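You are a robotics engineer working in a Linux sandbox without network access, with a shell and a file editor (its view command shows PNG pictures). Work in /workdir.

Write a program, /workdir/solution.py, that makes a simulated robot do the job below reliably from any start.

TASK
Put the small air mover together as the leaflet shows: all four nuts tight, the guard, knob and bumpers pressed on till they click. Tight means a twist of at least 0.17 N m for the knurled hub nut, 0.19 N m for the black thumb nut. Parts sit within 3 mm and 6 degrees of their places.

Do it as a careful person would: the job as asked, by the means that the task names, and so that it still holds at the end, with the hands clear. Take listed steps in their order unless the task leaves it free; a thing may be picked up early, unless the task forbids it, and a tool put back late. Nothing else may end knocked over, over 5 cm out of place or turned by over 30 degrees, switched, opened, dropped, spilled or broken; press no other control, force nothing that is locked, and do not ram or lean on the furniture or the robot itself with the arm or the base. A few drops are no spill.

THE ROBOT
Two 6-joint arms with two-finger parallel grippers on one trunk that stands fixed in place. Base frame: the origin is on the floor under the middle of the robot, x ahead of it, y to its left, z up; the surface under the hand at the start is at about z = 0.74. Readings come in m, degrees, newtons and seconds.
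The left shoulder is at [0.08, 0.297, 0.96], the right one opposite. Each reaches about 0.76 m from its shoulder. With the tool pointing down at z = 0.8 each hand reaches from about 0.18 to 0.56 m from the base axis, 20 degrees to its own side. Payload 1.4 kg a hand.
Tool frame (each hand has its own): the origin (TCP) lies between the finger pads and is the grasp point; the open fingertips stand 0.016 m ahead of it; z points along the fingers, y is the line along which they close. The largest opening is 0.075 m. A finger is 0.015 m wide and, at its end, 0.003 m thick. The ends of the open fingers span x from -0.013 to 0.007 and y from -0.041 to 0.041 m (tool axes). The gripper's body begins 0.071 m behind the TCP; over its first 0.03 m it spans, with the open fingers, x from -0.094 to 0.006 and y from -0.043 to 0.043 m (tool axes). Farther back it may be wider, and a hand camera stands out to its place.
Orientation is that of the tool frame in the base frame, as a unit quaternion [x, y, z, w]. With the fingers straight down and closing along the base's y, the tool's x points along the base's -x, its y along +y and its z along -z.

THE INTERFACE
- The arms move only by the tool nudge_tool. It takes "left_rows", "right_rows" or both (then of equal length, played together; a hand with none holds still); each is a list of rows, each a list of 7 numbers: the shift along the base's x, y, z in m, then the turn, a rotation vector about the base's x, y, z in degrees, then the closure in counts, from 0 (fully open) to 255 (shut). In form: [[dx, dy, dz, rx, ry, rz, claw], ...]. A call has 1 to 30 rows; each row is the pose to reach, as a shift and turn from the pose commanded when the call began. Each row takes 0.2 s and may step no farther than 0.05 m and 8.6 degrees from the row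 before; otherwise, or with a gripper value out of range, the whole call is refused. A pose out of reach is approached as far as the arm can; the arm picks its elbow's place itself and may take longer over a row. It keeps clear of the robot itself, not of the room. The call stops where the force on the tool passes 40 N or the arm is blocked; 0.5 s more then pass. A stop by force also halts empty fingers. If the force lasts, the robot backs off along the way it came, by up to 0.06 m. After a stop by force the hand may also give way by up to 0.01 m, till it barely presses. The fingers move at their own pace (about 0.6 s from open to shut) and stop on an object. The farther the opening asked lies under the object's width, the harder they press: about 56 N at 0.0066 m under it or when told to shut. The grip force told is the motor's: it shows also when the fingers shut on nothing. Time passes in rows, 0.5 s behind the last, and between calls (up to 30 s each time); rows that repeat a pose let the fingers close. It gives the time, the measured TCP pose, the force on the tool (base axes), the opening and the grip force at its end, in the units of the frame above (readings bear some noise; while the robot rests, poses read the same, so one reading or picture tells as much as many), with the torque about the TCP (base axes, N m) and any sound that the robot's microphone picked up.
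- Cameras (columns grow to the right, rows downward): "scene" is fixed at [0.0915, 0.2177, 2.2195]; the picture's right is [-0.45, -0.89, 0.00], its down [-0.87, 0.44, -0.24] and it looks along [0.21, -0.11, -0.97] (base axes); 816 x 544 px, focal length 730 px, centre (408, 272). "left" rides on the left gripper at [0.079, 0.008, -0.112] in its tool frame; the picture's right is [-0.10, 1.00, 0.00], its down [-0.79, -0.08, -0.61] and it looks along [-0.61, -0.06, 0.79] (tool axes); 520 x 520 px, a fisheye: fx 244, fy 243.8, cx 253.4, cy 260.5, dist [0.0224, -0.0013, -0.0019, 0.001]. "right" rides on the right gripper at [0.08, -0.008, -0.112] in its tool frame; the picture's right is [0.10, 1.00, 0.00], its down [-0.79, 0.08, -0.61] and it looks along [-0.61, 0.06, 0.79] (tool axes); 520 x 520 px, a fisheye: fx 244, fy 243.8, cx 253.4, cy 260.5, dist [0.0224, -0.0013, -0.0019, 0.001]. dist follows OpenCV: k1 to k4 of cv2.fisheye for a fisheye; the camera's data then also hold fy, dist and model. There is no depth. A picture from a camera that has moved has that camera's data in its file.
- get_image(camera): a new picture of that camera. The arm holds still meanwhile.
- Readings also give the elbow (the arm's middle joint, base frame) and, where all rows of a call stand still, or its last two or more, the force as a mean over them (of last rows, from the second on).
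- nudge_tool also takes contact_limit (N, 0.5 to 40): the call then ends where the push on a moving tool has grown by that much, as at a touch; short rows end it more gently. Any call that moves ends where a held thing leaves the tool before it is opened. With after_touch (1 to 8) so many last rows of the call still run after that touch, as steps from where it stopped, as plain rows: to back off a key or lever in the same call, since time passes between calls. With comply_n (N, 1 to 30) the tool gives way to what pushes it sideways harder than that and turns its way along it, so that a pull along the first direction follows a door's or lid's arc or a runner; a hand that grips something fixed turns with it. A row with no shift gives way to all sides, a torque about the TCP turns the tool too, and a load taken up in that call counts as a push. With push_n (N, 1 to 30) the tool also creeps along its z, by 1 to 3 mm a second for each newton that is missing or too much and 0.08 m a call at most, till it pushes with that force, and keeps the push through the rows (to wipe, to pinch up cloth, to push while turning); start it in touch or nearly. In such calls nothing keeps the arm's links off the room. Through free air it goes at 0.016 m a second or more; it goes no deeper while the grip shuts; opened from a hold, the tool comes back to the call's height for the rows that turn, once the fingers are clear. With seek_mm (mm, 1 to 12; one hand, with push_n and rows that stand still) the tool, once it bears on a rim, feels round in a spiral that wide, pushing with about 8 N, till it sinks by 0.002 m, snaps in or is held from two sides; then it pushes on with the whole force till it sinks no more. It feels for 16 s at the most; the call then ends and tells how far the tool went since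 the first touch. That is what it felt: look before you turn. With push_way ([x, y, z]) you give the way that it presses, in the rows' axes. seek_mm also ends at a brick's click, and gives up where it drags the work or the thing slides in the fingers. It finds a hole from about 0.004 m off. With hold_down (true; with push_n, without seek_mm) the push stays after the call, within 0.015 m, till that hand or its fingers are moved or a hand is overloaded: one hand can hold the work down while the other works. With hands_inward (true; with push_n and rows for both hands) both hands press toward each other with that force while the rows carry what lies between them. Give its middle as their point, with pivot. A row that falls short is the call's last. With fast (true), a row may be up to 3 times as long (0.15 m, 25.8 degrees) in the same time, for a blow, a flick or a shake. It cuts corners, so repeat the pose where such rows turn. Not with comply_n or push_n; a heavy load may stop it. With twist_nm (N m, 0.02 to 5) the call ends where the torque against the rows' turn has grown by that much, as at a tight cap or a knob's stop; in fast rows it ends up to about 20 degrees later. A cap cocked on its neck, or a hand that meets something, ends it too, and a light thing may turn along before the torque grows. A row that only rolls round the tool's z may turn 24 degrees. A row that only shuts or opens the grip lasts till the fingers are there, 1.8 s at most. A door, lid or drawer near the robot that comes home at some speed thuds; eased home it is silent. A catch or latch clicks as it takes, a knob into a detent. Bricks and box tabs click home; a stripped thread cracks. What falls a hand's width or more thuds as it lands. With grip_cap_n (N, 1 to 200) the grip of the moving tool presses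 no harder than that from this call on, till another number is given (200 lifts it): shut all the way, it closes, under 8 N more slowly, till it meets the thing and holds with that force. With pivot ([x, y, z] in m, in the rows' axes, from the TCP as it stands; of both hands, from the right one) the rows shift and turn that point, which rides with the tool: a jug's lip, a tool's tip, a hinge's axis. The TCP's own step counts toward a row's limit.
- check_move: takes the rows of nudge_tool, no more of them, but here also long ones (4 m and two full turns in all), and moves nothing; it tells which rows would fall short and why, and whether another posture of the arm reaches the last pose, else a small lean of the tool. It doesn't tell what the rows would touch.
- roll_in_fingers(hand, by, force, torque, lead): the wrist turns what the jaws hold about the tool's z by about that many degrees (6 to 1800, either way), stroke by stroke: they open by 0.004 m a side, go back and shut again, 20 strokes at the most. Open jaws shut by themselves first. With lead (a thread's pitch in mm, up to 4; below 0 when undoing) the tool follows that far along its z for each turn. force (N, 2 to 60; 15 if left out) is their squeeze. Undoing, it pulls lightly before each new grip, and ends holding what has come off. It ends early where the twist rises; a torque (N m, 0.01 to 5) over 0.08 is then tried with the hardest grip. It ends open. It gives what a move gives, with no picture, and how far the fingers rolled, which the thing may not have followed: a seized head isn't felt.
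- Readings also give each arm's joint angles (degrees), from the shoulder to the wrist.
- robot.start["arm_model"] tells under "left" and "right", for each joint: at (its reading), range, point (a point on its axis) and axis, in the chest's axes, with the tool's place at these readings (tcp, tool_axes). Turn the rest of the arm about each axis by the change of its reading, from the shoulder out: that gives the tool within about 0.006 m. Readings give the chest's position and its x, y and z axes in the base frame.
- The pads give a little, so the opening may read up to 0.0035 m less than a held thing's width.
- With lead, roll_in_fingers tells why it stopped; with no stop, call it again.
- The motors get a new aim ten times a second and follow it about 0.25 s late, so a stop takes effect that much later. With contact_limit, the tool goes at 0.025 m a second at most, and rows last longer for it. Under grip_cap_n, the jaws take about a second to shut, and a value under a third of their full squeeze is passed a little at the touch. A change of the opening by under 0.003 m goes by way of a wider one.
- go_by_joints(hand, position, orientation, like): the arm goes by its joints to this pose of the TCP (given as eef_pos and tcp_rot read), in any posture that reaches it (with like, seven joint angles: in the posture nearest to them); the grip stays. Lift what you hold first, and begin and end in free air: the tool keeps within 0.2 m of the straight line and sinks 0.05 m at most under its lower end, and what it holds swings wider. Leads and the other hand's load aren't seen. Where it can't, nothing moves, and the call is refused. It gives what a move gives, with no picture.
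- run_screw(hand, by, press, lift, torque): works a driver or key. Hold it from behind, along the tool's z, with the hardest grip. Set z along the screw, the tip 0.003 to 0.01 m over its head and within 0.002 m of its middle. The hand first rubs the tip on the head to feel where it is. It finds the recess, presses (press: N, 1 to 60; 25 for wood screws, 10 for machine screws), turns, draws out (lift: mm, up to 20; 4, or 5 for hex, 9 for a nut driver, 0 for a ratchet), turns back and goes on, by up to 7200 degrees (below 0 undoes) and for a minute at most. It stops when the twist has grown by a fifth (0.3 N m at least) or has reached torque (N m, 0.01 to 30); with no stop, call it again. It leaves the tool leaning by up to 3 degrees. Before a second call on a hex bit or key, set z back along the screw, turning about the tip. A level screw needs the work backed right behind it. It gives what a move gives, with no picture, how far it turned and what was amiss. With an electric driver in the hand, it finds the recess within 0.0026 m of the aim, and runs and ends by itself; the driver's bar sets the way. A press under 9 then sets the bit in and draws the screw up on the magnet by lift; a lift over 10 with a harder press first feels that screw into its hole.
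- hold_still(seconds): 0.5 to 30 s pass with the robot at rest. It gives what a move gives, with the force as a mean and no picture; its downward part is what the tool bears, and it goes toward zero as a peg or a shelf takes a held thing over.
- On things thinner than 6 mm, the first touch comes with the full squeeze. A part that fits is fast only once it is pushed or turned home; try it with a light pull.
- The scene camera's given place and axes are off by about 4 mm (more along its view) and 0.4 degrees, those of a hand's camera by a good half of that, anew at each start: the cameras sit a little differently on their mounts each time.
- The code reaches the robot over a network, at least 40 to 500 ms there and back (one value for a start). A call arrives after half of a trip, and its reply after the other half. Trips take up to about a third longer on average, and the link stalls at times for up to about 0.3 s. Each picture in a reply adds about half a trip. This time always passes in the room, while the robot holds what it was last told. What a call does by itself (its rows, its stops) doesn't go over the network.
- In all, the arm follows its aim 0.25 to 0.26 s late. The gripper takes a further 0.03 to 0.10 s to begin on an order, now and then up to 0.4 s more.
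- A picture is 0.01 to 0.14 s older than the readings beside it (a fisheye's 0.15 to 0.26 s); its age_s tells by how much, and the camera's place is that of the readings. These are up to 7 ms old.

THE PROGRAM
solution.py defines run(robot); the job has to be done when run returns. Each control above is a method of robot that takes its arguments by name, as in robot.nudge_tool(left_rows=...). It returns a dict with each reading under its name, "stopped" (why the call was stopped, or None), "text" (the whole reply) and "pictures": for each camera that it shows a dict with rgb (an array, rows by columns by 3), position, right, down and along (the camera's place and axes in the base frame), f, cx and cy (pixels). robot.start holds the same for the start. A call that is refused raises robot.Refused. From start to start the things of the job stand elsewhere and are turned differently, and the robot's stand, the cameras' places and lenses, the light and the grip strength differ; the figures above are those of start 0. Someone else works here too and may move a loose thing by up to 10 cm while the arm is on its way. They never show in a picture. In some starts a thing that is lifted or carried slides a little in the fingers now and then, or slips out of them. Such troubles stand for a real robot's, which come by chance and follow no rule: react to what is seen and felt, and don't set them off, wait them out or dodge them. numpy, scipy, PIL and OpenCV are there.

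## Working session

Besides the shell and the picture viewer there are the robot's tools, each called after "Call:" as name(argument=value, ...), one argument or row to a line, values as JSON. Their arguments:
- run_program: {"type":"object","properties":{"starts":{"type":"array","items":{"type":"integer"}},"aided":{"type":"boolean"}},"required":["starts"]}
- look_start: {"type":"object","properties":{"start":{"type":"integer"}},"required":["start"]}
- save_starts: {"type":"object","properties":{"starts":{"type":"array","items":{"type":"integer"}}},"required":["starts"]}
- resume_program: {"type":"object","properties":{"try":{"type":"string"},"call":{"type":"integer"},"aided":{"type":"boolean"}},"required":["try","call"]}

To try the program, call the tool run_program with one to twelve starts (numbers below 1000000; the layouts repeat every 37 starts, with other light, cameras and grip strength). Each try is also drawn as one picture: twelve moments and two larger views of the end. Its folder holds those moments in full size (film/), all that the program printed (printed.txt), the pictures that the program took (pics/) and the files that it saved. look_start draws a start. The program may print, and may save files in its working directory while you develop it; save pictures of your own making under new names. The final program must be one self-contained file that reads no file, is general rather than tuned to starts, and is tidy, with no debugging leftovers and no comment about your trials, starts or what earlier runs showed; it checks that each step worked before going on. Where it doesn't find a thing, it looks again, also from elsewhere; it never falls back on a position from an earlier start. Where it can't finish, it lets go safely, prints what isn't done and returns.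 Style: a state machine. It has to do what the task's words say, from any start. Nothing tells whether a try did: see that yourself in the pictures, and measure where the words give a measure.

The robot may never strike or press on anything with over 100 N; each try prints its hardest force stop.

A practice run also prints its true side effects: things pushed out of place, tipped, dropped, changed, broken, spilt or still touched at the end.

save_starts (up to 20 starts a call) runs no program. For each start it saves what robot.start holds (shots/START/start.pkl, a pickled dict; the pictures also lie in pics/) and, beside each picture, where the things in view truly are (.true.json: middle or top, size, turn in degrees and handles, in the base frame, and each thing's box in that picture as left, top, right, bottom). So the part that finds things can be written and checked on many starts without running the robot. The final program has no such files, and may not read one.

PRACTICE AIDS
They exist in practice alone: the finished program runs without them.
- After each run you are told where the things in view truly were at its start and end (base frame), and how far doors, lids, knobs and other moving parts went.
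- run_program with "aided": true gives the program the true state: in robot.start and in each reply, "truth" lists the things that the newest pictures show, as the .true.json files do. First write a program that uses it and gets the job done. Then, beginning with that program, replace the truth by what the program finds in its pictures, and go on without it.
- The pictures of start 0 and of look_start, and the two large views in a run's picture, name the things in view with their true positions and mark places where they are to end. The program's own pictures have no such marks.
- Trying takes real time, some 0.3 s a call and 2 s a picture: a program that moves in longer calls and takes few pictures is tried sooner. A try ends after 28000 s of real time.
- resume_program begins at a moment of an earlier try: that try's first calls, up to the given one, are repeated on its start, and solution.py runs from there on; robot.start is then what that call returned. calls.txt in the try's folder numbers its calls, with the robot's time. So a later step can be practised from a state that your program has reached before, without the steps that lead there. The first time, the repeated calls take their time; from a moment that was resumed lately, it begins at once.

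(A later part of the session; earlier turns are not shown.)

```bash
cd /workdir && cat src/h_states.py
```

```text
# ---------------------------------------------------------------- a part in the hand

def hold_spread(part, slide, swing, tight):
    """The covariance of a held part, in the tool's frame: it is free along the pads, and tight across them.

    The smaller the part, the less it swings, as the pads cover more of it.
    """
    swing *= min(1, part.shape.radius / 0.045) ** 1.5
    M = lever(part.local[:3, 3] - PAD)
    P = spread([slide / 2, tight, slide / 2], [2 * tight, swing, 2 * tight])
    P[:3, :3] += np.outer(part.local[:3, 2], part.local[:3, 2]) * (slide * MM) ** 2
    if len(part.grip.lines) == len(LINES):
        P[3:, 3:] += np.outer(part.local[:3, 2], part.local[:3, 2]) * (swing * DEG) ** 2
    if part.kind == 'upper':
        P += spread([0, 0.2, 0], [swing, 0, swing / 1.5])
    return M @ P @ M.T


def attach(world, arm, part, hold):
    """Notes that the shut jaws have centred and squared the part."""
    local = inverse(arm.pose) @ part.pose
    spot = carried(hold, PAD[None])
    axis = local[:3, 2] * [1, 0, 1]
    R = local[:3, :3] if part.lean else turn(np.cross(local[:3, 2], axis / norm(axis))) @ local[:3, :3]
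    if part.kind == 'grille':
        R = turn(np.cross(R @ hold[:3, 1], [0, 1, 0])) @ R
    part.local = frame(R, carried(local, spot)[0] * [1, 0, 1] - R @ spot[0])
    world.belief.reset(part, arm, arm.pose @ part.local, hold_spread(part, 1.5, 1.0, 0.3))
    arm.held, part.seen = part, True


def tool_for(arm, pose):
    """The tool's pose that gives the held part this pose, or the nearest one that is as good."""
    part = arm.held
    off = yaw_of(part.pose) - yaw_of(pose)
    if part.kind in PERIOD:
        off -= wrapped(off, PERIOD[part.kind])
    return pose @ upright(0, 0, 0, off) @ inverse(part.local)


def levelled(pose, height):
    return upright(*pose[:2, 3], height, yaw_of(pose))


# ---------------------------------------------------------------- the job

State = enum.Enum('State', 'SURVEY CHOOSE SEARCH ARRANGE REACH GRASP DRAG RIGHT CARRY ALIGN FEEL INSERT RELEASE '
                           'SCREW RECOVER FINISH')


class Assembly:
    """The state machine: each state does one step, checks it, and names the next state."""

    MOST_DRAGS, MOST_TROUBLES, MOST_LEGS = 4, 8, 30
    # The camera judges distance least well, so one attempt after another aims nearer or farther (mm).
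    ATTEMPTS = (0.4, 1.8, -1.2, 0.4, 3, -2.5, 1, -0.5)
    CANTS = (0, 5, -5, 11, -11, 18, -18)

    def __init__(self, robot):
        self.robot, self.world = robot, World(robot)
        self.shell = self.world.first('lower')
        self.seats = [Seat(kind, self.world.first(base), upright(x * MM, y * MM, rest * MM), (entry - rest) * MM, fastening)
                      for kind, base, spots, rest, entry, fastening in LEAFLET for x, y in spots]
        self.seat, self.leg, self.arm, self.wanted = self.seats[0], None, self.world.arms[0], None
        self.shell_goal, self.settled, self.drags, self.blocked_at = None, None, 0, []
        self.troubles, self.legs = collections.Counter(), collections.Counter()

    def run(self, state=State.SURVEY):
        while state is not None:
            state = self.step(state)

    def step(self, state):
        try:
            return getattr(self, state.name.lower())()
        except (Trouble, self.robot.Refused) as trouble:
            print(f'{self.seat.kind}, {state.name.lower()}: {trouble}')
            self.troubles[self.seat] += 1
            self.world.failures.append(self.arm.pose)
            return State.RECOVER if self.troubles[self.seat] <= self.MOST_TROUBLES else State.FINISH

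    def loose(self, kind):
        """The parts of this kind that are in sight and not yet on their seats."""
        seated = [seat.part for seat in self.seats]
        return [b for b in self.world.things if b.kind == kind and b.root.seen and b not in seated]

    def survey(self):
        world = self.world
        for arm, post in itertools.product(world.arms, LOOKOUTS):
            world.look_from(arm, post)
        for arm, post in itertools.product(world.arms, MORE_LOOKOUTS[:len(MORE_LOOKOUTS) // 2]):
            if world.unseen():
                world.look_from(arm, post)
        world.widen_bounds()
        return State.CHOOSE

    def choose(self):
        """Decides what has to be done next for the first open step of the leaflet."""
        if all(seat.done for seat in self.seats):
            return State.FINISH
        if self.seat.done:
            self.world.failures.clear()
        seat = self.seat = next(seat for seat in self.seats if not seat.done)
        self.legs[seat] += 1
        if self.legs[seat] > self.MOST_LEGS:
            return State.FINISH
        if not self.shell.seen or not (seat.part or self.loose(seat.kind)):
            self.wanted = seat.kind if self.shell.seen else 'lower'
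            return State.SEARCH
        if seat.part:
            return State.SCREW
        if self.settled is None or norm(self.settled - self.shell.place) > 0.04:
            return State.ARRANGE
        for part in sorted(self.loose(seat.kind), key=lambda b: norm(b.place - seat.pose[:3, 3])):
            self.leg = plan_leg(self.world, part, seat)
            if np.isfinite(self.leg.cost):
                return State.REACH
        for part in self.loose(seat.kind):
            part.root.seen = False
        raise Trouble('no hand can take the part to its seat')

    def search(self):
        """Looks for what is wanted from more and more places, beginning near where it was last.

        If that fails, it may have been taken for another small thing, so all of these are to be found anew.
        """
        world = self.world
        missing = [b.root for b in world.things if b.kind == self.wanted and not b.root.seen]
        last = max((b.place for b in missing), key=lambda place: place[0])
        for arm in sorted(world.arms, key=lambda arm: norm(arm.root - last)):
            for post in sorted(LOOKOUTS + MORE_LOOKOUTS, key=lambda post: norm(arm.post(*post)[:3, 3] - last)):
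                world.look_from(arm, post)
                if any(b.seen for b in missing):
                    world.widen_bounds()
                    return State.CARRY if self.arm.held else State.CHOOSE
        for thing in world.things:
            thing.seen &= thing.parent is not None or thing.shape.radius > 0.025
        self.troubles[self.seat] += self.MOST_TROUBLES // 2
        raise Trouble(f'the {self.wanted} is not to be found')

    def arrange(self):
        """Brings the lower shell within easy reach of both hands, first putting aside what is in its way."""
        world = self.world
        if self.shell_goal is None:
            self.shell_goal = plan_shell(world, [seat for seat in self.seats if not seat.done])
        way = way_between(self.shell.pose, self.shell_goal)
        blockers, trapped = in_the_way(world, self.shell, way), shut_off(world, self.shell, way[-1])
        with imagined(self.shell, local=way[-1]):
            costs_later = {b: pick_cost(world, b) for b in trapped}
        first = blockers + [b for b in trapped if pick_cost(world, b) <= costs_later[b]]
        if not blockers and self.drags < self.MOST_DRAGS and norm(difference(way[-1], way[0])) > 0.01:
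            first.append(self.shell)
        legs = (plan_drag(world, b, way[-1], b.grip) if b is self.shell else plan_aside(world, b, way)
                for b in first + [b for b in trapped if b not in first])
        self.leg = next((leg for leg in legs if np.isfinite(leg.cost)), None)
        if self.leg:
            return State.REACH
        self.shell_goal, self.settled = None, self.shell.place
        return State.CHOOSE

    def reach(self):
        """Brings the open hand over the part and sees that the part is still as planned."""
        leg, arm = self.leg, self.leg.arm
        self.arm, planned = arm, leg.part.pose
        arm.open_to(leg.grip.opening)
        self.world.travel(arm, shifted(planned @ leg.hold, (leg.overlap + 0.02) * UP))
        self.world.judge_posture(arm, self.world.look(arm), leg.part)
        off = difference(leg.part.pose, planned)
        return State.GRASP if leg.part.root.seen and norm(off[:3]) < 0.008 and norm(off[3:]) < 10 * DEG else State.CHOOSE

    def grasp(self):
        leg, arm, part = self.leg, self.arm, self.leg.part
        over = shifted(part.pose @ leg.hold, (leg.overlap + 0.008) * UP)
        if norm(difference(over, arm.pose)[:2]) > 0.004:
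            arm.steer(over)
        if arm.steer(over, part.pose @ leg.hold, speed=0.01):
            raise Trouble('the fingers met something')
        self.world.look(arm)
        off = norm(difference(part.pose @ leg.hold, arm.pose)[:3])
        if not part.root.seen or off > 0.007:
            raise Trouble('the part is not between the fingers')
        if off > 0.002:
            arm.steer(part.pose @ leg.hold)
        arm.grip((leg.grip.width - 13) * MM, grip_cap_n=200)
        if not max(leg.grip.width - 5, 2) < arm.gap / MM < leg.grip.width + 3:
            self.world.belief.loosen(part, flat(3, 2))
            raise Trouble('the jaws did not shut on the part')
        if part is self.shell or leg.grip in PEG_GRIPS:
            return State.DRAG
        lift = LIFT + self.seat.gates[0] * (part.parent is not None and part.kind != 'grille')
        attach(self.world, arm, part, leg.hold)
        arm.shift(lift * UP, 0.01)
        return State.RIGHT if leg.righting else State.CARRY

    def drag(self):
        arm, shell, goal = self.arm, self.leg.part, self.leg.seat.pose
        self.drags, self.shell_goal = self.drags + 1, None
        hold = inverse(shell.pose) @ arm.pose
        if not arm.move(*(way_between(shell.pose, goal)[1:] @ hold), speed=0.01, rest=2):
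            arm.move(nudged(goal @ hold, difference(goal @ hold, arm.pose)), speed=0.006, rest=2)
        self.world.belief.reset(shell, None, levelled(arm.pose @ inverse(hold), TABLE), flat(6, 5))
        self.let_go(self.leg.grip.opening, 0.045)
        self.world.look(arm, Belief.WIDE)
        return State.CHOOSE

    def right(self):
        """Turns a toppled part in the air, lets go of it on the table and looks how it has come to rest."""
        world, leg, arm, part = self.world, self.leg, self.arm, self.leg.part
        goal = leg.seat.pose @ leg.hold
        world.travel(arm, shifted(goal, LIFT * UP))
        self.check_hold()
        arm.steer(goal)
        self.let_go(leg.grip.opening, leg.overlap + 0.025)
        part.local, part.parent = leg.seat.pose, None
        expected = upright(*part.middle[:2], TABLE, yaw_of(part.pose)) @ part.shape.resting(part.lean * 90 * DEG)
        world.belief.reset(part, None, expected, flat(5, 10))
        world.look(arm, Belief.WIDE)
        return State.CHOOSE

    def check_hold(self):
        if not self.arm.gripping:
            raise Trouble('the part has slipped from the fingers')

    def carry(self):
        """Takes the held part to over its seat, or to a free place if this hold does not serve there."""
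        world, arm, part, seat = self.world, self.arm, self.arm.held, self.leg.seat
        self.check_hold()
        if seat.base and not seat.base.root.seen:
            self.wanted = seat.base.root.kind
            return State.SEARCH
        turns = upright(0, 0, 0, np.arange(0, 6.28, PERIOD.get(part.kind, 5 * DEG)))
        tools = seat.pose @ turns @ inverse(part.local)
        costs = tool_costs(world, arm, part, tools, seat.approach)
        if not np.isfinite(costs.min()):
            self.leg.seat = self.spare_seat()
            return State.CARRY
        world.travel(arm, shifted(tools[costs.argmin()], seat.approach * UP))
        self.check_hold()
        self.blocked_at = []
        return State.ALIGN

    def spare_seat(self, for_good=False):
        """A free place on the table for the held part, or the grille's stand; if need be, the part is canted there."""
        world, arm, part = self.world, self.arm, self.arm.held
        choices = [[Seat(part.kind, None, pose) for pose in free_poses(world, part)]]
        if part.kind == 'grille':
            choices = [[Seat('grille', world.first('stand'), upright(0, 0, 5 * MM), 16 * MM)]] + choices * for_good
        turns = upright(0, 0, 0, np.arange(0, 6.28, PERIOD.get(part.kind, 45 * DEG)))
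        for seats, angle in itertools.product(filter(None, choices), self.CANTS):
            R = turn(angle * DEG * part.local[1, :3])
            cant = frame(R, -(part.shape.points @ R[2]).min() * UP)
            tools = np.array([seat.pose for seat in seats])[:, None] @ cant @ turns @ inverse(part.local)
            costs = tool_costs(world, arm, part, tools, seats[0].approach).min(1)
            costs += [3 * norm(seat.pose[:3, 3] - part.place) for seat in seats]
            if np.isfinite(costs.min()) and cant[2, 3] < 0.012:
                return replace(seats[costs.argmin()], cant=cant)
        raise Trouble('this hold serves neither at the seat nor at a spare place')

    def watch(self, slide, swing, first=False):
        """Looks at the held part, allowing that it has moved in the fingers by about so much (mm, degrees)."""
        world, part = self.world, self.arm.held
        self.check_hold()
        world.belief.loosen(part, hold_spread(part, slide, swing, 0.1))
        world.look(self.arm, Belief.WIDE if first else Belief.NARROW, World.SURE if first else World.HIDDEN)
        if part.match < World.SURE:
            world.belief.loosen(part, hold_spread(part, 3, 8, 0.2))
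            world.look(self.arm, Belief.WIDE, World.HIDDEN)
        if part.shown and part.match < 0.3 and self.leg.seat.base:
            raise Trouble('the part does not show between the fingers as it should')

    def aim_offset(self):
        seat, away = self.leg.seat, (self.arm.held.place - self.arm.camera.place) * [1, 1, 0]
        return self.ATTEMPTS[seat.attempts % len(self.ATTEMPTS)] * MM * away / norm(away)

    def over_seat(self, height):
        """The tool's pose with the held part so high over its seat."""
        return shifted(tool_for(self.arm, self.leg.seat.pose), self.aim_offset() + height * UP)

    def misalignment(self):
        """How far the held part is out of line with its seat, as a share of what is good enough."""
        part, seat = self.arm.held, self.leg.seat
        lean, yaw = seat.skew(part)
        return max(norm((seat.miss(part) - self.aim_offset())[:2]) / 0.0015,
                   lean / min(3 * DEG, 0.003 / part.shape.radius), abs(yaw) / min(2 * DEG, 0.0012 / part.shape.radius))

    def align(self):
        """Lowers the part to just over its seat, looking and correcting until it lines up."""
        arm, part, seat = self.arm, self.arm.held, self.leg.seat
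        planned = seat.pose
        self.watch(1.5, 3, True)
        for gate in [gate for gate in seat.gates if gate == seat.depth or gate < seat.miss(part)[2]]:
            for _ in range(5):
                off = difference(seat.pose, planned)
                if seat.base and (not seat.base.root.seen or norm(off[:3]) > 0.015 or norm(off[3:]) > 10 * DEG):
                    return State.CARRY
                halfway = max((seat.miss(part)[2] + gate + HOVER) / 2, gate + HOVER)
                arm.steer(self.over_seat(halfway), self.over_seat(gate + HOVER))
                if seat.base is None:
                    return State.INSERT
                self.watch(0.3, 0.7)
                if self.misalignment() < 1:
                    break
            if self.misalignment() > 2.5:
                raise Trouble('the part does not come in line with its seat')
        return State.FEEL if seat.fastening == 'screw' and len(self.blocked_at) % 3 == 0 else State.INSERT

    def descend(self, aside=0.0):
        """Lowers the part into the mouth of its seat, or so far to one side of it."""
        seat = self.leg.seat
        plunge = 0.007 if seat.fastening == 'screw' else 0.0085
        poses = [self.over_seat(seat.depth + height) for height in (HOVER / 2, -plunge)]
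        self.arm.steer(*shifted(np.array(poses), aside * self.arm.pose[:3, 1]), speed=0.005)

    def feel(self):
        """Sets a nut on its stud off centre, to learn how far down the hand gets when the nut does not go on."""
        arm, seat, heights = self.arm, self.leg.seat, []
        for aside in (0.0062, 0.009):
            self.descend(aside * (-1) ** len(self.blocked_at))
            heights.append(arm.read[2, 3])
            beside = norm(seat.miss(arm.held)[:2]) > 0.0042
            self.lift_off(seat.depth + HOVER)
            if beside:
                break
        self.blocked_at.append(max(heights))
        return State.ALIGN

    def insert(self):
        """Sets the part in, or presses it on; if it does not go home, it is lifted and lined up anew."""
        arm, seat = self.arm, self.leg.seat
        if seat.base is None:
            arm.steer(self.over_seat(-0.002))
            return State.RELEASE
        clicks = arm.clicks
        self.descend()
        if self.press_home(clicks) if seat.fastening == 'press' else self.has_entered() and self.set_home():
            return State.RELEASE
        seat.attempts += 1
        if seat.attempts % 4 == 0:
            raise Trouble('the part does not go home on its seat')
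        self.lift_off(seat.depth + HOVER)
        return State.ALIGN

    def press_home(self, clicks):
        """Presses step by step until there has been one click more."""
        for _ in range(6):
            if self.arm.clicks == clicks and self.arm.told('wrist_force')[2] < 20:
                self.arm.shift(-0.003 * UP, 0.004, 1)
        return self.arm.clicks > clicks

    def has_entered(self):
        """Whether the part has gone into the mouth of its seat: a nut deeper than beside it, all else freely."""
        arm, seat = self.arm, self.leg.seat

        def free(depth):
            return seat.miss(arm.held)[2] < seat.depth - depth and arm.told('wrist_force')[2] < 6.5

        if seat.fastening == 'screw':
            self.blocked_at.append(arm.read[2, 3])
            return arm.read[2, 3] < max(self.blocked_at) - 0.002
        if seat.depth < 0.02 or not free(0.003):
            return free(0.003)
        arm.shift(-0.006 * UP, 0.005, 1)
        return free(0.007)

    def set_home(self):
        """Lowers a part that has passed the mouth of its seat the rest of the way, and sees that it got there."""
        arm, part, seat = self.arm, self.arm.held, self.leg.seat
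        for beyond in (0.003, 0.004):
            arm.shift(-max(seat.miss(part)[2] + beyond, 0) * UP, 0.006, 1)
            self.watch(0.5, 1)
            if not 0.003 < seat.miss(part)[2] < 0.006:
                break
        return seat.miss(part)[2] < 0.003 and norm(seat.miss(part)[:2]) < 0.005

    def lift_off(self, height):
        arm = self.arm
        arm.ease()
        arm.shift(max(height - self.leg.seat.miss(arm.held)[2], HOVER) * UP, 0.008, 1)

    def let_go(self, gap, lift):
        """Takes the push off the hand, opens it and lifts it."""
        arm = self.arm
        arm.ease()
        arm.grip(gap, grip_cap_n=200)
        arm.held = None
        arm.shift(lift * UP, 0.012, 1)

    def release(self):
        """Lets go of the part and sees that it stays where it was put."""
        world, arm, part, seat = self.world, self.arm, self.arm.held, self.leg.seat
        self.check_hold()
        seat.cant = np.eye(4)
        pose = levelled(part.pose, seat.pose[2, 3])
        world.belief.reset(part, seat.base, pose, spread([1, 1, 2], [1, 1, 2]) if seat.base else flat(2, 2))
        world.belief.loosen(self.shell, flat(1, 0.5))
        self.let_go(self.leg.grip.opening, self.leg.overlap + 0.02)
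        world.look(arm)
        if seat.base is None:
            return State.CHOOSE
        if seat.base.root.seen and part.match < 0.3:
            world.lose(part)
            raise Trouble('the part has not stayed on its seat')
        if norm(seat.miss(part)) > 0.0045 or max(np.abs(seat.skew(part))) > 6 * DEG:
            if seat.fastening != 'press':
                world.belief.loosen(part, spread(3, 3))
                raise Trouble('the part sits askew')
            print(f'The {part.kind} has clicked on, but seems to sit askew.')
        world.belief.reset(part, seat.base, levelled(part.pose, seat.pose[2, 3]), spread(0.4, 0.3))
        seat.part, seat.done = part, seat.fastening != 'screw'
        return State.CHOOSE

    def screw(self):
        """Runs a nut down with light, quick strokes and tightens it with the full grip."""
        world, seat, nut = self.world, self.seat, self.seat.part
        grip, (length, pitch) = nut.grip, THREADS[nut.kind]
        arm, tilt, first, last = plan_strokes(world, nut, shifted(seat.pose, -length * UP))
        self.arm = arm

        def sunk():
            return min(length, pitch * seat.turned / 360)

        def tools(lines):
            return shifted(seat.pose, -sunk() * UP) @ hold_pose(grip, tilt, 90, lines)

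        def line():
            x, y, _ = arm.pose[:3, 1] @ seat.pose[:3, :3]
            return (first + last) / 2 + wrapped(np.arctan2(-y, -x) / DEG - (first + last) / 2, 360)

        def swing(end, step, sink=0.0, **options):
            start, count = line(), int(abs(end - line()) / step) + 1
            share = np.arange(1, count + 1) / count
            poses = shifted(tools(start + (end - start) * share), -sink * np.outer(share, UP))
            return arm.play(arm.reading_for(poses), 1, fast=bool(step > 6), **options), start - line()

        def stroke(end, step, squeeze, twist):
            """Turns the nut; returns whether it held against this twist."""
            arm.grip(0, grip_cap_n=squeeze)
            if abs(arm.gap / MM - grip.width + 1) > 3.5:
                raise Trouble('the jaws did not shut on the nut')
            stopped, angle = swing(end, step, 0.0015, twist_nm=twist)
            seat.turned += angle
            arm.grip(grip.opening)
            if stopped:
                arm.rebase()
            nut.local = levelled(nut.local, seat.local[2, 3] - sunk())
            return 'torque' in (stopped or '')

        def centre():
            world.belief.loosen(self.shell, flat(1.5, 1))
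            world.look(arm)
            off = norm(difference(tools(first), arm.pose)[:2])
            if not self.shell.seen or off > 0.012:
                raise Trouble('the shell has moved')
            if norm(difference(tools(first), arm.pose)[:3]) > 0.0015:
                arm.steer(tools(first))

        arm.open_to(grip.opening)
        world.travel(arm, shifted(tools(first), 0.028 * UP))
        centre()
        quick, snug = 20 - 12 * np.sin(tilt), False
        for count in itertools.count():
            if count % 3 == 0:
                centre()
            if not snug:
                snug = stroke(last, quick, 15, 0.15)
            elif stroke(max(last, first - 70), 3, 200, 0.27) and seat.turned > 0.6 * 360 * length / pitch:
                break
            else:
                snug = False
            swing(first, quick)
            if seat.turned > 2 * 360 * length / pitch or count > 100:
                seat.turned = 0.0
                raise Trouble('the nut does not come tight')
        arm.shift(0.03 * UP, 0.012, 1)
        nut.local = levelled(nut.local, seat.local[2, 3] - length)
        world.belief.loosen(nut, spread([0, 0, 2], 0))
        world.belief.loosen(self.shell, flat(1.5, 1))
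        world.look(arm)
        seat.done = True
        return State.CHOOSE

    def recover(self):
        """Backs the hand out of the trouble; a part that is still held is tried again, or put down and gripped anew."""
        arm = self.arm
        if arm.held and not arm.gripping:
            self.world.lose(arm.held)
            arm.held = None
        if arm.held and self.leg.righting:
            return State.RIGHT
        if arm.held:
            self.lift_off(self.leg.seat.gates[0] + 0.015)
            if self.troubles[self.seat] % 2 == 0:
                self.leg.seat = self.spare_seat()
            return State.CARRY
        close = self.world.clearance(arm.pose[None], arm.outline())[0] < 0.025
        self.let_go(arm.gap + 0.013, 0.04 * close)
        self.world.look(arm, Belief.WIDE)
        return State.CHOOSE

    def finish(self):
        """Puts down what is still held, takes the hands away and tells what is left undone."""
        arm = self.arm
        with contextlib.suppress(Trouble, self.robot.Refused):
            if arm.held and self.leg.righting:
                self.right()
            elif arm.held:
                self.leg.seat = self.spare_seat(for_good=True)
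                self.carry()
                self.align()
                self.insert()
                self.release()
        for arm in self.world.arms:
            with contextlib.suppress(Trouble, self.robot.Refused):
                self.world.park(arm)
        left = [seat.kind + ' (not tight)' * bool(seat.part) for seat in self.seats if not seat.done]
        print('Not done: ' + ', '.join(left) if left else 'The air mover is assembled.')


def run(robot):
    Assembly(robot).run()
```

```bash
cd /workdir && cat src/f_world.py; cat dev/sv.py; cat dev/t62.py
```

```text
# ---------------------------------------------------------------- the table and what stands on it

STAND_FRONT, STAND_TOP = 0.165, 0.905
# Places for a hand: the arm's swing outward (degrees), its reach, its height, and the tool's tilt and turn (degrees).
PARKING = (40, 0.27, 0.96, 10, 0)
LOOKOUTS = [(-50, 0.36, 0.92, 10, 0), (-40, 0.52, 0.92, 25, 0), (-15, 0.56, 0.92, 30, 0), (15, 0.52, 0.92, 20, 0),
            (-5, 0.34, 0.92, 10, 0), (35, 0.36, 0.92, 10, 0)]
MORE_LOOKOUTS = [(swing, reach, 0.9, tilt, 30 * side) for side in (1, -1)
                 for reach, tilt, swings in ((0.28, 0, (-60, -20, 20)), (0.43, 10, (25, -5, -30, -50)),
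                                             (0.56, 30, (-30, -5, 15)))
                 for swing in swings]


def flat(shift, yaw):
    """The covariance of something that stands on a level seat."""
    return spread([shift, shift, 0.15], [0.1, 0.1, yaw])


def evidence(bodies):
    """How much the edges that the last fit found outweigh those that it missed; lying is held less likely."""
    match, shown = joint_match(bodies)
    return max(match - 0.55, 0) * shown * (0.65 if bodies[0].lean == 1 else 1)


class World:
    """The arms and the things: looking at them, finding them, and moving among them.

    A thing that is not where it should be counts as unseen, but stays an obstacle until it is found again.
    The tool poses in which the present step has failed are kept, so that it is tried another way.
    """

    # The share of its edges that a thing must show to count as there: in plain view, and under a held part.
    SURE, HIDDEN = 0.42, 0.25

    def __init__(self, robot):
        self.belief = Belief()
        self.arms = [Arm(robot, self.belief, name) for name in ('left', 'right')]
        self.things = [self.belief.add(Body(kind, SHAPES[kind], None, upright(-FAR, 0, TABLE)), flat(1, 1))
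                       for kind in [*BLOBS, 'grille'] for _ in range(3 if kind in ('mount', 'nut', 'bumper') else 1)]
        stand = self.first('stand')
        self.belief.reset(self.first('grille'), stand, shifted(stand.pose, 5 * MM * UP), spread(0.7, 1))
        self.bounds = np.array([[0.45, 0.0], [0.45, 0.0]])
        self.failures = []

    def first(self, kind):
        return next(thing for thing in self.things if thing.kind == kind)

    def group(self, thing):
        """The thing with all that sits on it."""
        return [thing] + [b for b in self.things if b.root is thing and b is not thing]

    def scene(self, arm):
        return [arm.fingers] + [b for b in self.things if b.root.seen]

    def unseen(self):
        return [b for b in self.things if b.parent is None and not b.seen]

    def widen_bounds(self):
        """The table is known to reach at least as far as things have been seen standing on it."""
        points = [carried(b.pose, b.shape.footprint())[:, :2] for b in self.things if b.parent is None and b.seen]
        points = np.vstack([self.bounds] + points)
        self.bounds = np.array([points.min(0), points.max(0)])

    def calibrate(self, arm, picture):
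        """Finds how the camera sits on the hand from the outline of the fingers."""
        saved = self.belief.saved()
        self.belief.fit(picture, arm.camera, [arm.fingers], [arm.fingers], Belief.WIDE)
        if arm.fingers.match > 0.68:
            arm.fingers.seen = True
        else:
            self.belief.restore(saved)

    def look(self, arm, schedule=Belief.NARROW, enough=SURE):
        """Takes a picture, fits the things in it, and looks in it for those that are missing."""
        picture = arm.picture()
        bodies = self.scene(arm)
        arm.grey = picture.balance(bodies, arm.grey)
        for body in [arm.fingers] + self.things:
            body.match, body.shown = 0.0, 0
        if not arm.fingers.seen:
            self.calibrate(arm, picture)
            if not arm.fingers.seen:
                return picture
        subjects = [b for b in bodies if norm(b.place - arm.camera.place) < 0.35 + 3 * b.shape.radius
                    and b.root.parent in (None, arm)]
        saved = self.belief.saved()
        start = self.best_start(arm, picture, subjects, bodies)
        self.belief.fit(picture, arm.camera, subjects, bodies, schedule, start=start)
        scores = {b: joint_match(self.group(b)) for b in subjects[1:] if b.root is b}
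        weak = [b for b, (match, shown) in scores.items() if shown and match < (0.3 if b.parent else enough)]
        if weak:
            self.belief.restore(saved)
            self.belief.fit(picture, arm.camera, [b for b in subjects if b.root not in weak], bodies, schedule, start=start)
        for thing in weak:
            if thing.parent is None and scores[thing][1] >= 12 + 400 * thing.shape.radius:
                thing.seen = self.regain(arm, picture, thing)
                thing.upset |= not thing.seen
        for kind in BLOBS:
            self.find(arm, picture, [b for b in self.unseen() if b.kind == kind])
        self.read_pointer(arm, picture)
        return picture

    def read_pointer(self, arm, picture):
        """Learns how the knob is turned from the line on it; a far, flat or shaded view counts for little."""
        knob = self.first('knob')
        sight, axis = arm.camera.place - knob.place, knob.pose[:3, 2]
        if knob.match < 0.5 or norm(sight) > 0.3 or sight @ axis < 0.03 or knob.lean:
            return
        off = pointer_turn(picture, knob, self.scene(arm))
        if off is not None:
            shaded = norm(knob.place - arm.pose[:3, 3]) < 0.025
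            error = (45 if shaded else 18) * DEG * norm(sight) ** 2 * (norm(sight) / (sight @ axis)) ** 2.5
            spin = np.r_[0, 0, 0, knob.local[:3, 2]]
            self.belief.loosen(knob, np.outer(spin, spin) * max(abs(off) - 3 * error, 0) ** 2)
            turning = self.belief.motion(knob, knob.place) - self.belief.motion(arm.camera, knob.place)
            self.belief.observe(axis @ turning[3:], off, error)

    def look_from(self, arm, post):
        goal = arm.post(*post)
        if joint_room(arm.joints(goal)) > 0:
            self.travel(arm, goal)
            self.look(arm, Belief.WIDE)

    def lose(self, thing):
        self.belief.reset(thing, None, upright(*thing.middle[:2], TABLE), flat(30, 30))
        thing.seen, thing.upset = False, True

    def best_start(self, arm, picture, subjects, bodies):
        """While the camera's bearing is poorly known, tries the fit from several sides of the estimate."""
        H = self.belief.motion(arm.camera, arm.camera.place)[3:]
        variances, axes = np.linalg.eigh(H @ self.belief.P @ H.T)
        ways = self.belief.P @ H.T @ axes / np.sqrt(variances)
        if variances[-1] < (1.5 * DEG) ** 2 or len(subjects) < 2:
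            return None
        saved, tried = self.belief.saved(), []
        for start in [0 * ways[:, 0], *(1.3 * ways[:, 1:].T), *(-1.3 * ways[:, 1:].T)]:
            self.belief.fit(picture, arm.camera, subjects, bodies, Belief.WIDE[:3], start=start)
            tried.append((joint_match(subjects[1:])[0], start))
            self.belief.restore(saved)
        return max(tried, key=lambda t: t[0])[1]

    def regain(self, arm, picture, thing):
        """Tries whether the thing has only been pushed a little."""
        saved = self.belief.saved()
        self.belief.loosen(thing, flat(8, 4))
        self.belief.fit(picture, arm.camera, self.group(thing), self.scene(arm), Belief.WIDE)
        if joint_match(self.group(thing))[0] > 0.5:
            return True
        self.belief.restore(saved)
        return False

    def find(self, arm, picture, missing):
        """Tries the missing things, all of one kind, at the likeliest blobs and keeps those that fit."""
        if not missing:
            return
        covered = self.first('upper').root is missing[0] is self.first('lower')
        chart = Chart(picture, self.scene(arm), missing[0].kind, 40 * covered)
        for cell in chart.blobs(len(missing) + 2):
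            thing = min(missing, key=lambda b: norm(b.place - chart.points[tuple(cell)]))
            if self.try_poses(arm, picture, thing, chart.guesses(self.group(thing), cell)):
                missing.remove(thing)
            if not missing:
                return

    def try_poses(self, arm, picture, thing, poses, to_beat=0.0):
        """Keeps the thing in the pose that fits best, if that beats this score."""
        saved = self.belief.saved()
        best = to_beat, saved
        for pose in poses:
            best = max(best, (self.trial(arm, picture, thing, pose), self.belief.saved()), key=lambda t: t[0])
            self.belief.restore(saved)
        self.belief.restore(best[1])
        return best[0] > to_beat

    def judge_posture(self, arm, picture, thing):
        """From close by, tries whether a thing that may have toppled rests in another way than was thought.

        The ends of a lying thing look too much alike to be swapped: that shows once it has been stood up.
        """
        if thing.upset and thing.seen and thing.parent is None:
            others = [pose for pose in postures(thing, thing.middle)
                      if -0.8 - (thing.lean != 1) < pose[:3, 2] @ thing.pose[:3, 2] < 0.8]
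            self.try_poses(arm, picture, thing, others, 1.1 * evidence([thing]))
            thing.upset = thing.lean > 0

    def trial(self, arm, picture, thing, pose):
        """Fits the thing from this pose on; returns the evidence for it, or nought if it does not look right there."""
        self.belief.reset(thing, None, pose, flat(30, 12))
        thing.seen, picture.pose = True, arm.camera.pose
        group, bodies = self.group(thing), self.scene(arm)
        coloured = saturation(tints(np.array(PAINT[BLOBS[thing.kind][0]][1]))) > 0.1
        limits = np.array([0.6, 0.85] if coloured else [0.12, 0.55 if thing.kind == 'nut' else 0.4])
        if (colour_errors(picture, group, bodies) > limits + [0.25, 0.45]).any():
            return 0
        well_placed = thing.shape.radius < 0.02 or thing.kind == 'motor'
        self.belief.fit(picture, arm.camera, group, bodies, Belief.WIDE[int(well_placed):], 0.5)
        match, shown = joint_match(group)
        if match < 0.7 or shown < 1050 * sum(b.shape.radius for b in group):
            return 0
        if (thing.lean or thing.kind in ('nut', 'hub nut', 'bumper')) and match < 0.7 + doubt(picture, thing, bodies):
            return 0
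        errors = colour_errors(picture, group, bodies)
        like_nut = thing.kind == 'bumper' and not thing.lean
        if like_nut and self.match_as(arm, picture, thing, SHAPES['nut']) > match - max(0.1, 0.8 * errors[1]):
            return 0
        return evidence(group) * (errors < limits).all()

    def match_as(self, arm, picture, thing, shape):
        """How well another shape would fit in the thing's place."""
        saved = self.belief.saved()
        thing.shape = shape
        self.belief.loosen(thing, flat(30, 12))
        self.belief.fit(picture, arm.camera, [thing], self.scene(arm), Belief.WIDE[1:])
        match = thing.match
        self.belief.restore(saved)
        picture.pose = arm.camera.pose
        return match

    def obstacles(self, ignore=None):
        return [b for b in self.things if b is not ignore and not b.held]

    def clearance(self, poses, points, ignore=None):
        """For each tool pose, how far the hand, with these points on it, stays from all things (0.03 m at most)."""
        placed, things = carried(poses, points), self.obstacles(ignore)
        x, _, z = np.moveaxis(placed, -1, 0)
        stand = np.maximum(x - STAND_FRONT, z - STAND_TOP)
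        leaflet = max(self.bounds[1, 0], 0.6) + 0.025 + 0.7 * (z - TABLE) - x
        room = np.minimum.reduce([b.distance(placed) for b in things] + [z - TABLE + 8 * MM, stand, leaflet]).min(-1)
        tips = carried(inverse(poses), np.vstack([carried(b.pose, b.shape.tips) for b in things]))[..., None, :]
        beyond = np.maximum(np.maximum(HAND_BOXES[:, 0] - tips, tips - HAND_BOXES[:, 1]), 0)
        return np.minimum(room, norm(beyond).min((-1, -2)) - 3 * MM)

    def blinded(self, arm, poses, ignore):
        """For each tool pose, whether something stands between the camera and the fingertips."""
        sight = carried(poses, np.outer(np.linspace(0.2, 0.8, 12), arm.mount[:3, 3]))
        return np.min([b.distance(sight) for b in self.obstacles(ignore)], (0, -1)) < 0

    def route(self, arm, goal):
        """Joint readings along a free way to the goal: straight up, over on an arc, and straight down."""
        points, best = arm.outline(), None
        heights = (0, 0.025, 0.05, 0.09, 0.13)
        ends = []
        for pose in (arm.pose, goal):
            q = arm.joints(shifted(pose, np.outer(heights, UP)))
            ends.append(q[:1 + int(np.cumprod(joint_room(q[1:]) > -2 * DEG).sum())])
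        s = np.linspace(0, 1, 25)[:, None]
        arc = np.sin(np.pi / 2 * np.minimum(1, 3 * np.minimum(s, 1 - s))) * [0, -DEG, 0, 0, 0, 0]
        at_ends = self.clearance(np.array([arm.pose, goal]), points)
        options = itertools.product(range(len(ends[0])), range(len(ends[1])), (0, 6, 13, 22, 35))
        for i, j, lift in sorted(options, key=lambda o: heights[o[0]] + heights[o[1]] + o[2] / 100):
            q = ends[0][i] * (1 - s) + ends[1][j] * s + lift * arc
            poses = arm.true_at(q)
            wanted = np.minimum.reduce([np.full(len(q), 0.02),
                                        at_ends[0] - MM + 0.5 * norm(poses[:, :3, 3] - arm.pose[:3, 3]),
                                        at_ends[1] - MM + 0.5 * norm(poses[:, :3, 3] - goal[:3, 3])])
            lack = (wanted - self.clearance(poses, points)).max()
            if best is None or lack < best[0]:
                best = lack, np.r_[ends[0][1:i + 1], q[1:], ends[1][:j][::-1]]
            if lack <= 0:
                break
        if best[0] > 0.012:
            self.failures.append(goal)
            raise Trouble('there is no free way for the hand')
        return best[1]

    def travel(self, arm, goal):
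        """Takes the hand to the goal through free air, once the other one is out of the way."""
        for other in self.arms:
            if other is not arm:
                self.park(other)
        self.fly(arm, goal)

    def park(self, arm):
        goal = arm.post(*PARKING)
        if norm(arm.pose[:3, 3] - goal[:3, 3]) > 0.04:
            self.fly(arm, goal)

    def fly(self, arm, goal):
        stopped = arm.play(arm.paced(tool_at(arm.root, self.route(arm, goal)), 0.038), 2)
        arm.rebase(0.5)
        if stopped:
            raise Trouble(f'the {arm.name} arm was stopped on its way')


from harness import *
from core import *
import glob
from PIL import Image
class Pics:
    class Refused(Exception): pass
    def __init__(s,d):
        s.start=pickle.load(open('/workdir/shots/3/start.pkl','rb'))
        s.fs=[f for f in sorted(glob.glob(f'/workdir/runs/{d}/pics/*.json'),key=lambda f:int(os.path.basename(f).split('_')[0])) if not os.path.basename(f).startswith('000')];s.k=0
    def get_image(s,camera):
        f=s.fs[s.k];j=json.load(open(f));j['rgb']=np.array(Image.open(f[:-4]+'png').convert('RGB'));s.k+=1
        return {'pictures':{camera:j}}
def survey(d,verbose=False):
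    R=Pics(d);w=World(R);tr=World.trial
    def trial(self,arm,p,thing,pose):
        e=tr(self,arm,p,thing,pose)
        if verbose and thing.kind in('nut','bumper') and thing.match>.6: print('    ',thing.kind,thing.place[:2],f'{thing.match:.2f}/{thing.shown} e{e:.1f} doubt {doubt(p,thing,self.scene(arm)):.2f}',colour_errors(p,[thing],self.scene(arm)), f'asnut {self.match_as(arm,p,thing,SHAPES["nut"]):.2f}' if e else '')
        return e
    World.trial=trial
    while True:
        f=R.fs[R.k];arm=w.arms[f.endswith('right.json')]
        if json.load(open(f))['position'][2]<.97 or R.k>34: break
        before=w.unseen();p=w.look(arm,Belief.WIDE)
        if verbose: print(os.path.basename(f),[(b.kind,b.place[:2].round(2).tolist()) for b in before if b.seen],'lost',[b.kind for b in w.unseen() if b not in before])
        if R.k>=12 and not w.unseen(): break
    World.trial=tr
    print(d,R.k,'unseen',[b.kind for b in w.unseen()],[(b.kind[0],b.lean,*b.place[:2].round(2).tolist()) for b in w.things if b.kind in('nut','bumper')],flush=True)
if __name__=='__main__':
    for d in sys.argv[2:]: survey(d,sys.argv[1]=='v')
from harness import *
from core import *
import glob
d=sys.argv[1];lo,hi=int(sys.argv[2]),int(sys.argv[3])
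S=pickle.load(open('/workdir/shots/3/start.pkl','rb'))
M={h:inverse(frame(Rotation.from_quat(S[h+'_tcp_rot']).as_matrix(),S[h+'_eef_pos']))@Picture(S['pictures'][h]).told for h in ROOTS}
calls=[l.split() for l in open(f'/workdir/runs/{d}/calls.txt') if 'get_image' in l]
fs=[f for f in sorted(glob.glob(f'/workdir/runs/{d}/pics/*.json'),key=lambda f:int(os.path.basename(f).split('_')[0])) if not os.path.basename(f).startswith('000')]
print(len(calls),len(fs))
for c,f in list(zip(calls[::-1],fs[::-1]))[::-1]:
    if not lo<=int(c[0])<=hi: continue
    j=json.load(open(f));h=f.split('_')[-1][:-5]
    if 'position' not in j: print(j);break
    j['rgb']=np.zeros((520,520,3));T=Picture(j).told@inverse(M[h])
    print(c[:2],os.path.basename(f),(T[:3,3]*1e3).round(),(joints_for(ROOTS[h],T)/DEG).round())
```

```bash
cd /workdir && cat src/e_find.py
```

```text
# ---------------------------------------------------------------- finding things in a picture

# The paint that gives each thing away, and the height and radius (mm) of the blob that it makes.
BLOBS = {'lower': ('orange', 22, 85), 'upper': ('orange', 35, 85), 'impeller': ('white', 28, 25),
         'guard': ('black', 6, 54), 'stand': ('wood', 12, 22), 'capacitor': ('green', 20, 16),
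         'knob': ('yellow', 10, 14), 'hub nut': ('brass', 7, 12), 'mount': ('blue', 7, 10),
         'nut': ('black', 8, 13), 'motor': ('copper', 22, 12), 'bumper': ('grey', 6, 11)}
# The turn after which a thing looks and fits the same again; round things are not listed.
PERIOD = {'lower': 360 * DEG, 'upper': 360 * DEG, 'knob': 360 * DEG, 'motor': 120 * DEG,
          'grille': 180 * DEG, 'stand': 180 * DEG}
# The leans, in quarter turns, in which a part may come to rest after a fall or a knock.
TOPPLES = {'mount': (1,), 'nut': (1, 2), 'hub nut': (1, 2), 'bumper': (1, 2), 'knob': (1, 2), 'capacitor': (1, 2)}


def postures(thing, place):
    """The poses in which the thing may rest at this place."""
    leans = (0, *TOPPLES.get(thing.kind, ())) if thing.upset else (0,)
    return [upright(*place[:2], TABLE, yaw * DEG) @ thing.shape.resting(lean * 90 * DEG)
            for lean in leans for yaw in range(0, 360, 30 if lean == 1 else 360)]


def tints(colour):
    """Hue and saturation as three channels that sum to nought, plus a little of the brightness."""
    grey = colour.mean(-1, keepdims=True) + 0.12
    return ((colour + 0.12) / grey - 1 + 0.2 * np.log(grey / 1.12)).astype(np.float32)


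def saturation(tint):
    return norm(tint - tint.mean(-1, keepdims=True))


class Chart:
    """A picture laid onto a level plane, without the things already known: it suggests where a thing may be."""

    def __init__(self, picture, bodies, kind, raised):
        paint, height, radius = BLOBS[kind]
        self.picture, self.paint = picture, paint
        self.cell = np.clip(radius / 5, 2.5, 6) * MM
        self.radius = radius * MM / self.cell
        eye = picture.pose[:3, 3]
        x, y = np.arange(0.16, 0.86, self.cell), eye[1] + np.arange(-0.4, 0.4, self.cell)
        self.points = np.stack(np.meshgrid(x, y, [TABLE + (height + raised) * MM], indexing='ij'), -1)[:, :, 0]
        pixels = picture.project(self.points)
        self.open = picture.sample(picture.uncovered(bodies), pixels / 4) * (norm(self.points - eye) < 0.46)
        self.tint = tints(picture.sample(picture.colour, pixels))
        self.bare = (saturation(self.tint) < 0.07) & (np.abs(self.tint.mean(-1)) < 0.15)

    def blurred(self, values, width):
        weights = self.open.astype(np.float32)
        blur = lambda image: cv2.GaussianBlur(image.astype(np.float32), (0, 0), width * self.radius)
        return blur(values * weights) / (blur(weights) + 0.02)

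    def ringed(self, values, radius, waves=0):
        """The mean of the values on a ring round each cell, weighted by so many waves along the ring."""
        size = int(radius / self.cell) + 3
        x, y = np.mgrid[-size:size + 1, -size:size + 1] * self.cell
        ring = np.exp(1j * waves * np.arctan2(y, x)) * (np.abs(np.hypot(x, y) - radius) < 4.5 * MM)
        return signal.fftconvolve(values * self.open, ring / np.abs(ring).sum(), 'same')

    def spokes(self):
        """How clearly the motor's twelve copper bars stand round each cell; the phase tells how they are turned."""
        return self.ringed(np.clip(self.tint[..., 0] - self.tint[..., 2], -0.1, 0.3), 16.5 * MM, 12)

    def rims(self):
        """How clearly the impeller's bright rim runs round each cell."""
        grey = self.tint.mean(-1)
        return self.ringed(np.clip(grey - self.blurred(grey, 0.4), -0.04, 0.04), 61 * MM).real

    def stains(self):
        """How much the paint stands out at each cell from bare table round it."""
        wanted = tints(np.mean(PAINT[self.paint], 0))
        wanted = wanted if saturation(wanted) > 0.1 else np.full(3, -0.1)
        along = self.tint @ wanted / norm(wanted)
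        like = np.clip(along - 0.8 * norm(self.tint - along[..., None] * wanted / norm(wanted)), -0.1, None)
        like = np.minimum(like, 1.3 * norm(wanted) + 0.1)
        score = (self.blurred(like, 0.55) - self.blurred(like, 1.6)) * np.minimum(self.blurred(self.bare, 2), 0.35)
        return score * (cv2.GaussianBlur(self.open.astype(np.float32), (0, 0), 0.55 * self.radius) > 0.55)

    def blobs(self, count):
        """The cells where the thing most likely is."""
        if self.paint == 'copper':
            score = np.abs(self.spokes()) / 3
        else:
            score = self.rims() / 2 if self.paint == 'white' else self.stains()
        in_reach = np.min([norm((self.points - root)[..., :2]) for root in ROOTS.values()], 0) < 0.735
        cells = np.argwhere((score == ndimage.maximum_filter(score, int(2 * self.radius))) & (score > 0.005) & in_reach)
        return cells[np.argsort(-score[tuple(cells.T)])[:count]]

    def best_shift(self, group, cell):
        """Slides a drawing of the group round this cell; returns how well it fits at best, and the shift."""
        size, slack = int(1.9 * self.radius), int(0.7 * self.radius)
        window = np.stack(np.meshgrid(*[np.arange(-size, size + 1)] * 2, [0], indexing='ij'), -1)[:, :, 0]
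        rays = (self.points[tuple(cell)] + window * self.cell - self.picture.pose[:3, 3]).reshape(-1, 3)
        drawn = tints(self.picture.cast(group, rays / norm(rays)[:, None])[2]).reshape(window.shape)
        around = lambda image: cv2.getRectSubPix(
            image.astype(np.float32), (2 * (size + slack) + 1,) * 2, (float(cell[1]), float(cell[0])))
        seen = [around(self.tint[..., k] * self.open) for k in range(3)] + [around(self.open)]
        weights = [2 * drawn[..., k] for k in range(3)] + [-norm(drawn) ** 2]
        gain = sum(cv2.matchTemplate(a, np.ascontiguousarray(b), cv2.TM_CCORR) for a, b in zip(seen, weights))
        return gain.max(), np.r_[np.array(np.unravel_index(gain.argmax(), gain.shape)) - slack, 0] * self.cell

    def guesses(self, group, cell):
        """Poses in which the group's first thing may stand at this blob."""
        thing, before = group[0], group[0].local
        spot = upright(*self.points[tuple(cell)][:2], TABLE)
        if thing.kind not in PERIOD or thing.kind == 'knob':
            return postures(thing, spot[:3, 3])
        if thing.kind == 'motor':
            return spot @ upright(0, 0, 0, np.angle(self.spokes()[tuple(cell)]) / 12 + np.arange(4) * 30 * DEG)
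        tried = []
        for yaw in np.arange(0, PERIOD[thing.kind] - DEG, 20 * DEG):
            thing.local = spot @ upright(0, 0, 0, yaw)
            gain, shift = self.best_shift(group, cell)
            if gain > 0:
                tried.append((gain, shifted(thing.local, shift)))
        thing.local = before
        return [pose for _, pose in sorted(tried, key=lambda t: -t[0])[:3]]


def pixels_round(picture, group, margin, count):
    """A square grid of pixels over the group, with this share of its size added on each side."""
    corners = picture.project(np.vstack([carried(b.pose, b.shape.points) for b in group]))
    low, high = corners.min(0), corners.max(0)
    return np.stack(np.meshgrid(*np.linspace(low - margin * (high - low), high + margin * (high - low), count).T), -1)


def doubt(picture, thing, bodies):
    """How much better a small thing must fit where it might be a drawing on the leaflet, or a neighbour's shadow."""
    pixels = pixels_round(picture, [thing], 1, 48)
    who = picture.cast(bodies, picture.rays(pixels.reshape(-1, 2)))[1].reshape(pixels.shape[:2])
    bare = ndimage.minimum_filter((who < 0) & (picture.sample(picture.valid, pixels) > 0), 5)
    printed = ndimage.black_tophat(np.log(picture.sample(picture.colour, pixels).mean(-1) + 0.12), 5) > 0.08
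    own = who == bodies.index(thing)
    rim = ndimage.maximum_filter(own, 7) & ~own
    in_print, touched = printed[bare].sum() / (bare.sum() + 1), (who[rim] > 0).sum() / (rim.sum() + 1)
    return 2 * max(in_print - 0.03, 0) + 0.3 * touched


def colour_errors(picture, group, bodies):
    """How far the group's hue and its brightness, against the table beside it, are from the model's."""
    pixels = pixels_round(picture, group, 0.4, 28).reshape(-1, 2)
    pixels = pixels[picture.sample(picture.valid, pixels) > 0]
    if len(pixels) < 50:
        return np.full(2, np.inf)
    _, who, drawn = picture.cast(bodies, picture.rays(pixels))
    seen = picture.sample(picture.colour, pixels)
    own = np.isin(who, [bodies.index(b) for b in group])
    table = (who < 0) & (saturation(tints(seen)) < 0.12)
    if own.sum() < 30 or table.sum() < 30:
        return np.full(2, np.inf)
    off = np.median(tints(seen[own] / np.median(seen[table], 0)) - tints(drawn[own]), 0)
    return np.array([saturation(off), abs(off.mean()) / 0.2])


def pointer_turn(picture, knob, bodies):
    """How far the dark line on the knob is turned from the model's y axis, if it shows clearly."""
    radii, across = np.arange(4.5, 11.6, 0.5), np.arange(-3, 3.1, 0.25)

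    def pixels(angles, sideways):
        points = np.stack(np.broadcast_arrays(-sideways, radii[:, None], 17.6), -1).reshape(-1, 3) * MM
        return picture.project(carried(knob.pose @ frame(about(2, angles), np.zeros(3)), points))

    angles = np.arange(-180, 180, 3) * DEG
    fan = pixels(angles, np.zeros(1))
    clear = picture.cast(bodies, picture.rays(fan.reshape(-1, 2)))[1] == bodies.index(knob)
    light = picture.sample(picture.colour, fan)[..., :2].mean(-1)
    dark = np.median(1 - light / (ndimage.median_filter(light, (23, 1), mode='wrap') + 0.05), 1)
    dark = ndimage.gaussian_filter1d(dark, 1.3, mode='wrap')
    lead = dark.max() - np.roll(dark, -dark.argmax())[10:-10].max()
    if lead < 0.05 or (clear * picture.sample(picture.valid, fan).ravel()).mean() < 0.85:
        return None
    angle = angles[dark.argmax()]
    for _ in range(2):
        light = picture.sample(picture.colour, pixels(angle, across))[:, :2].mean(1).reshape(len(radii), -1)
        dark = np.maximum(1 - light / (np.linspace(light[:, 0], light[:, -1], len(across)).T + 1e-3), 0) ** 2
        middles = dark @ across / (dark.sum(1) + 1e-9)
        angle += np.polyfit(np.r_[0, radii], np.r_[0, middles], 1, w=np.r_[0.25, np.ones(len(radii))])[0]
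    return angle
```

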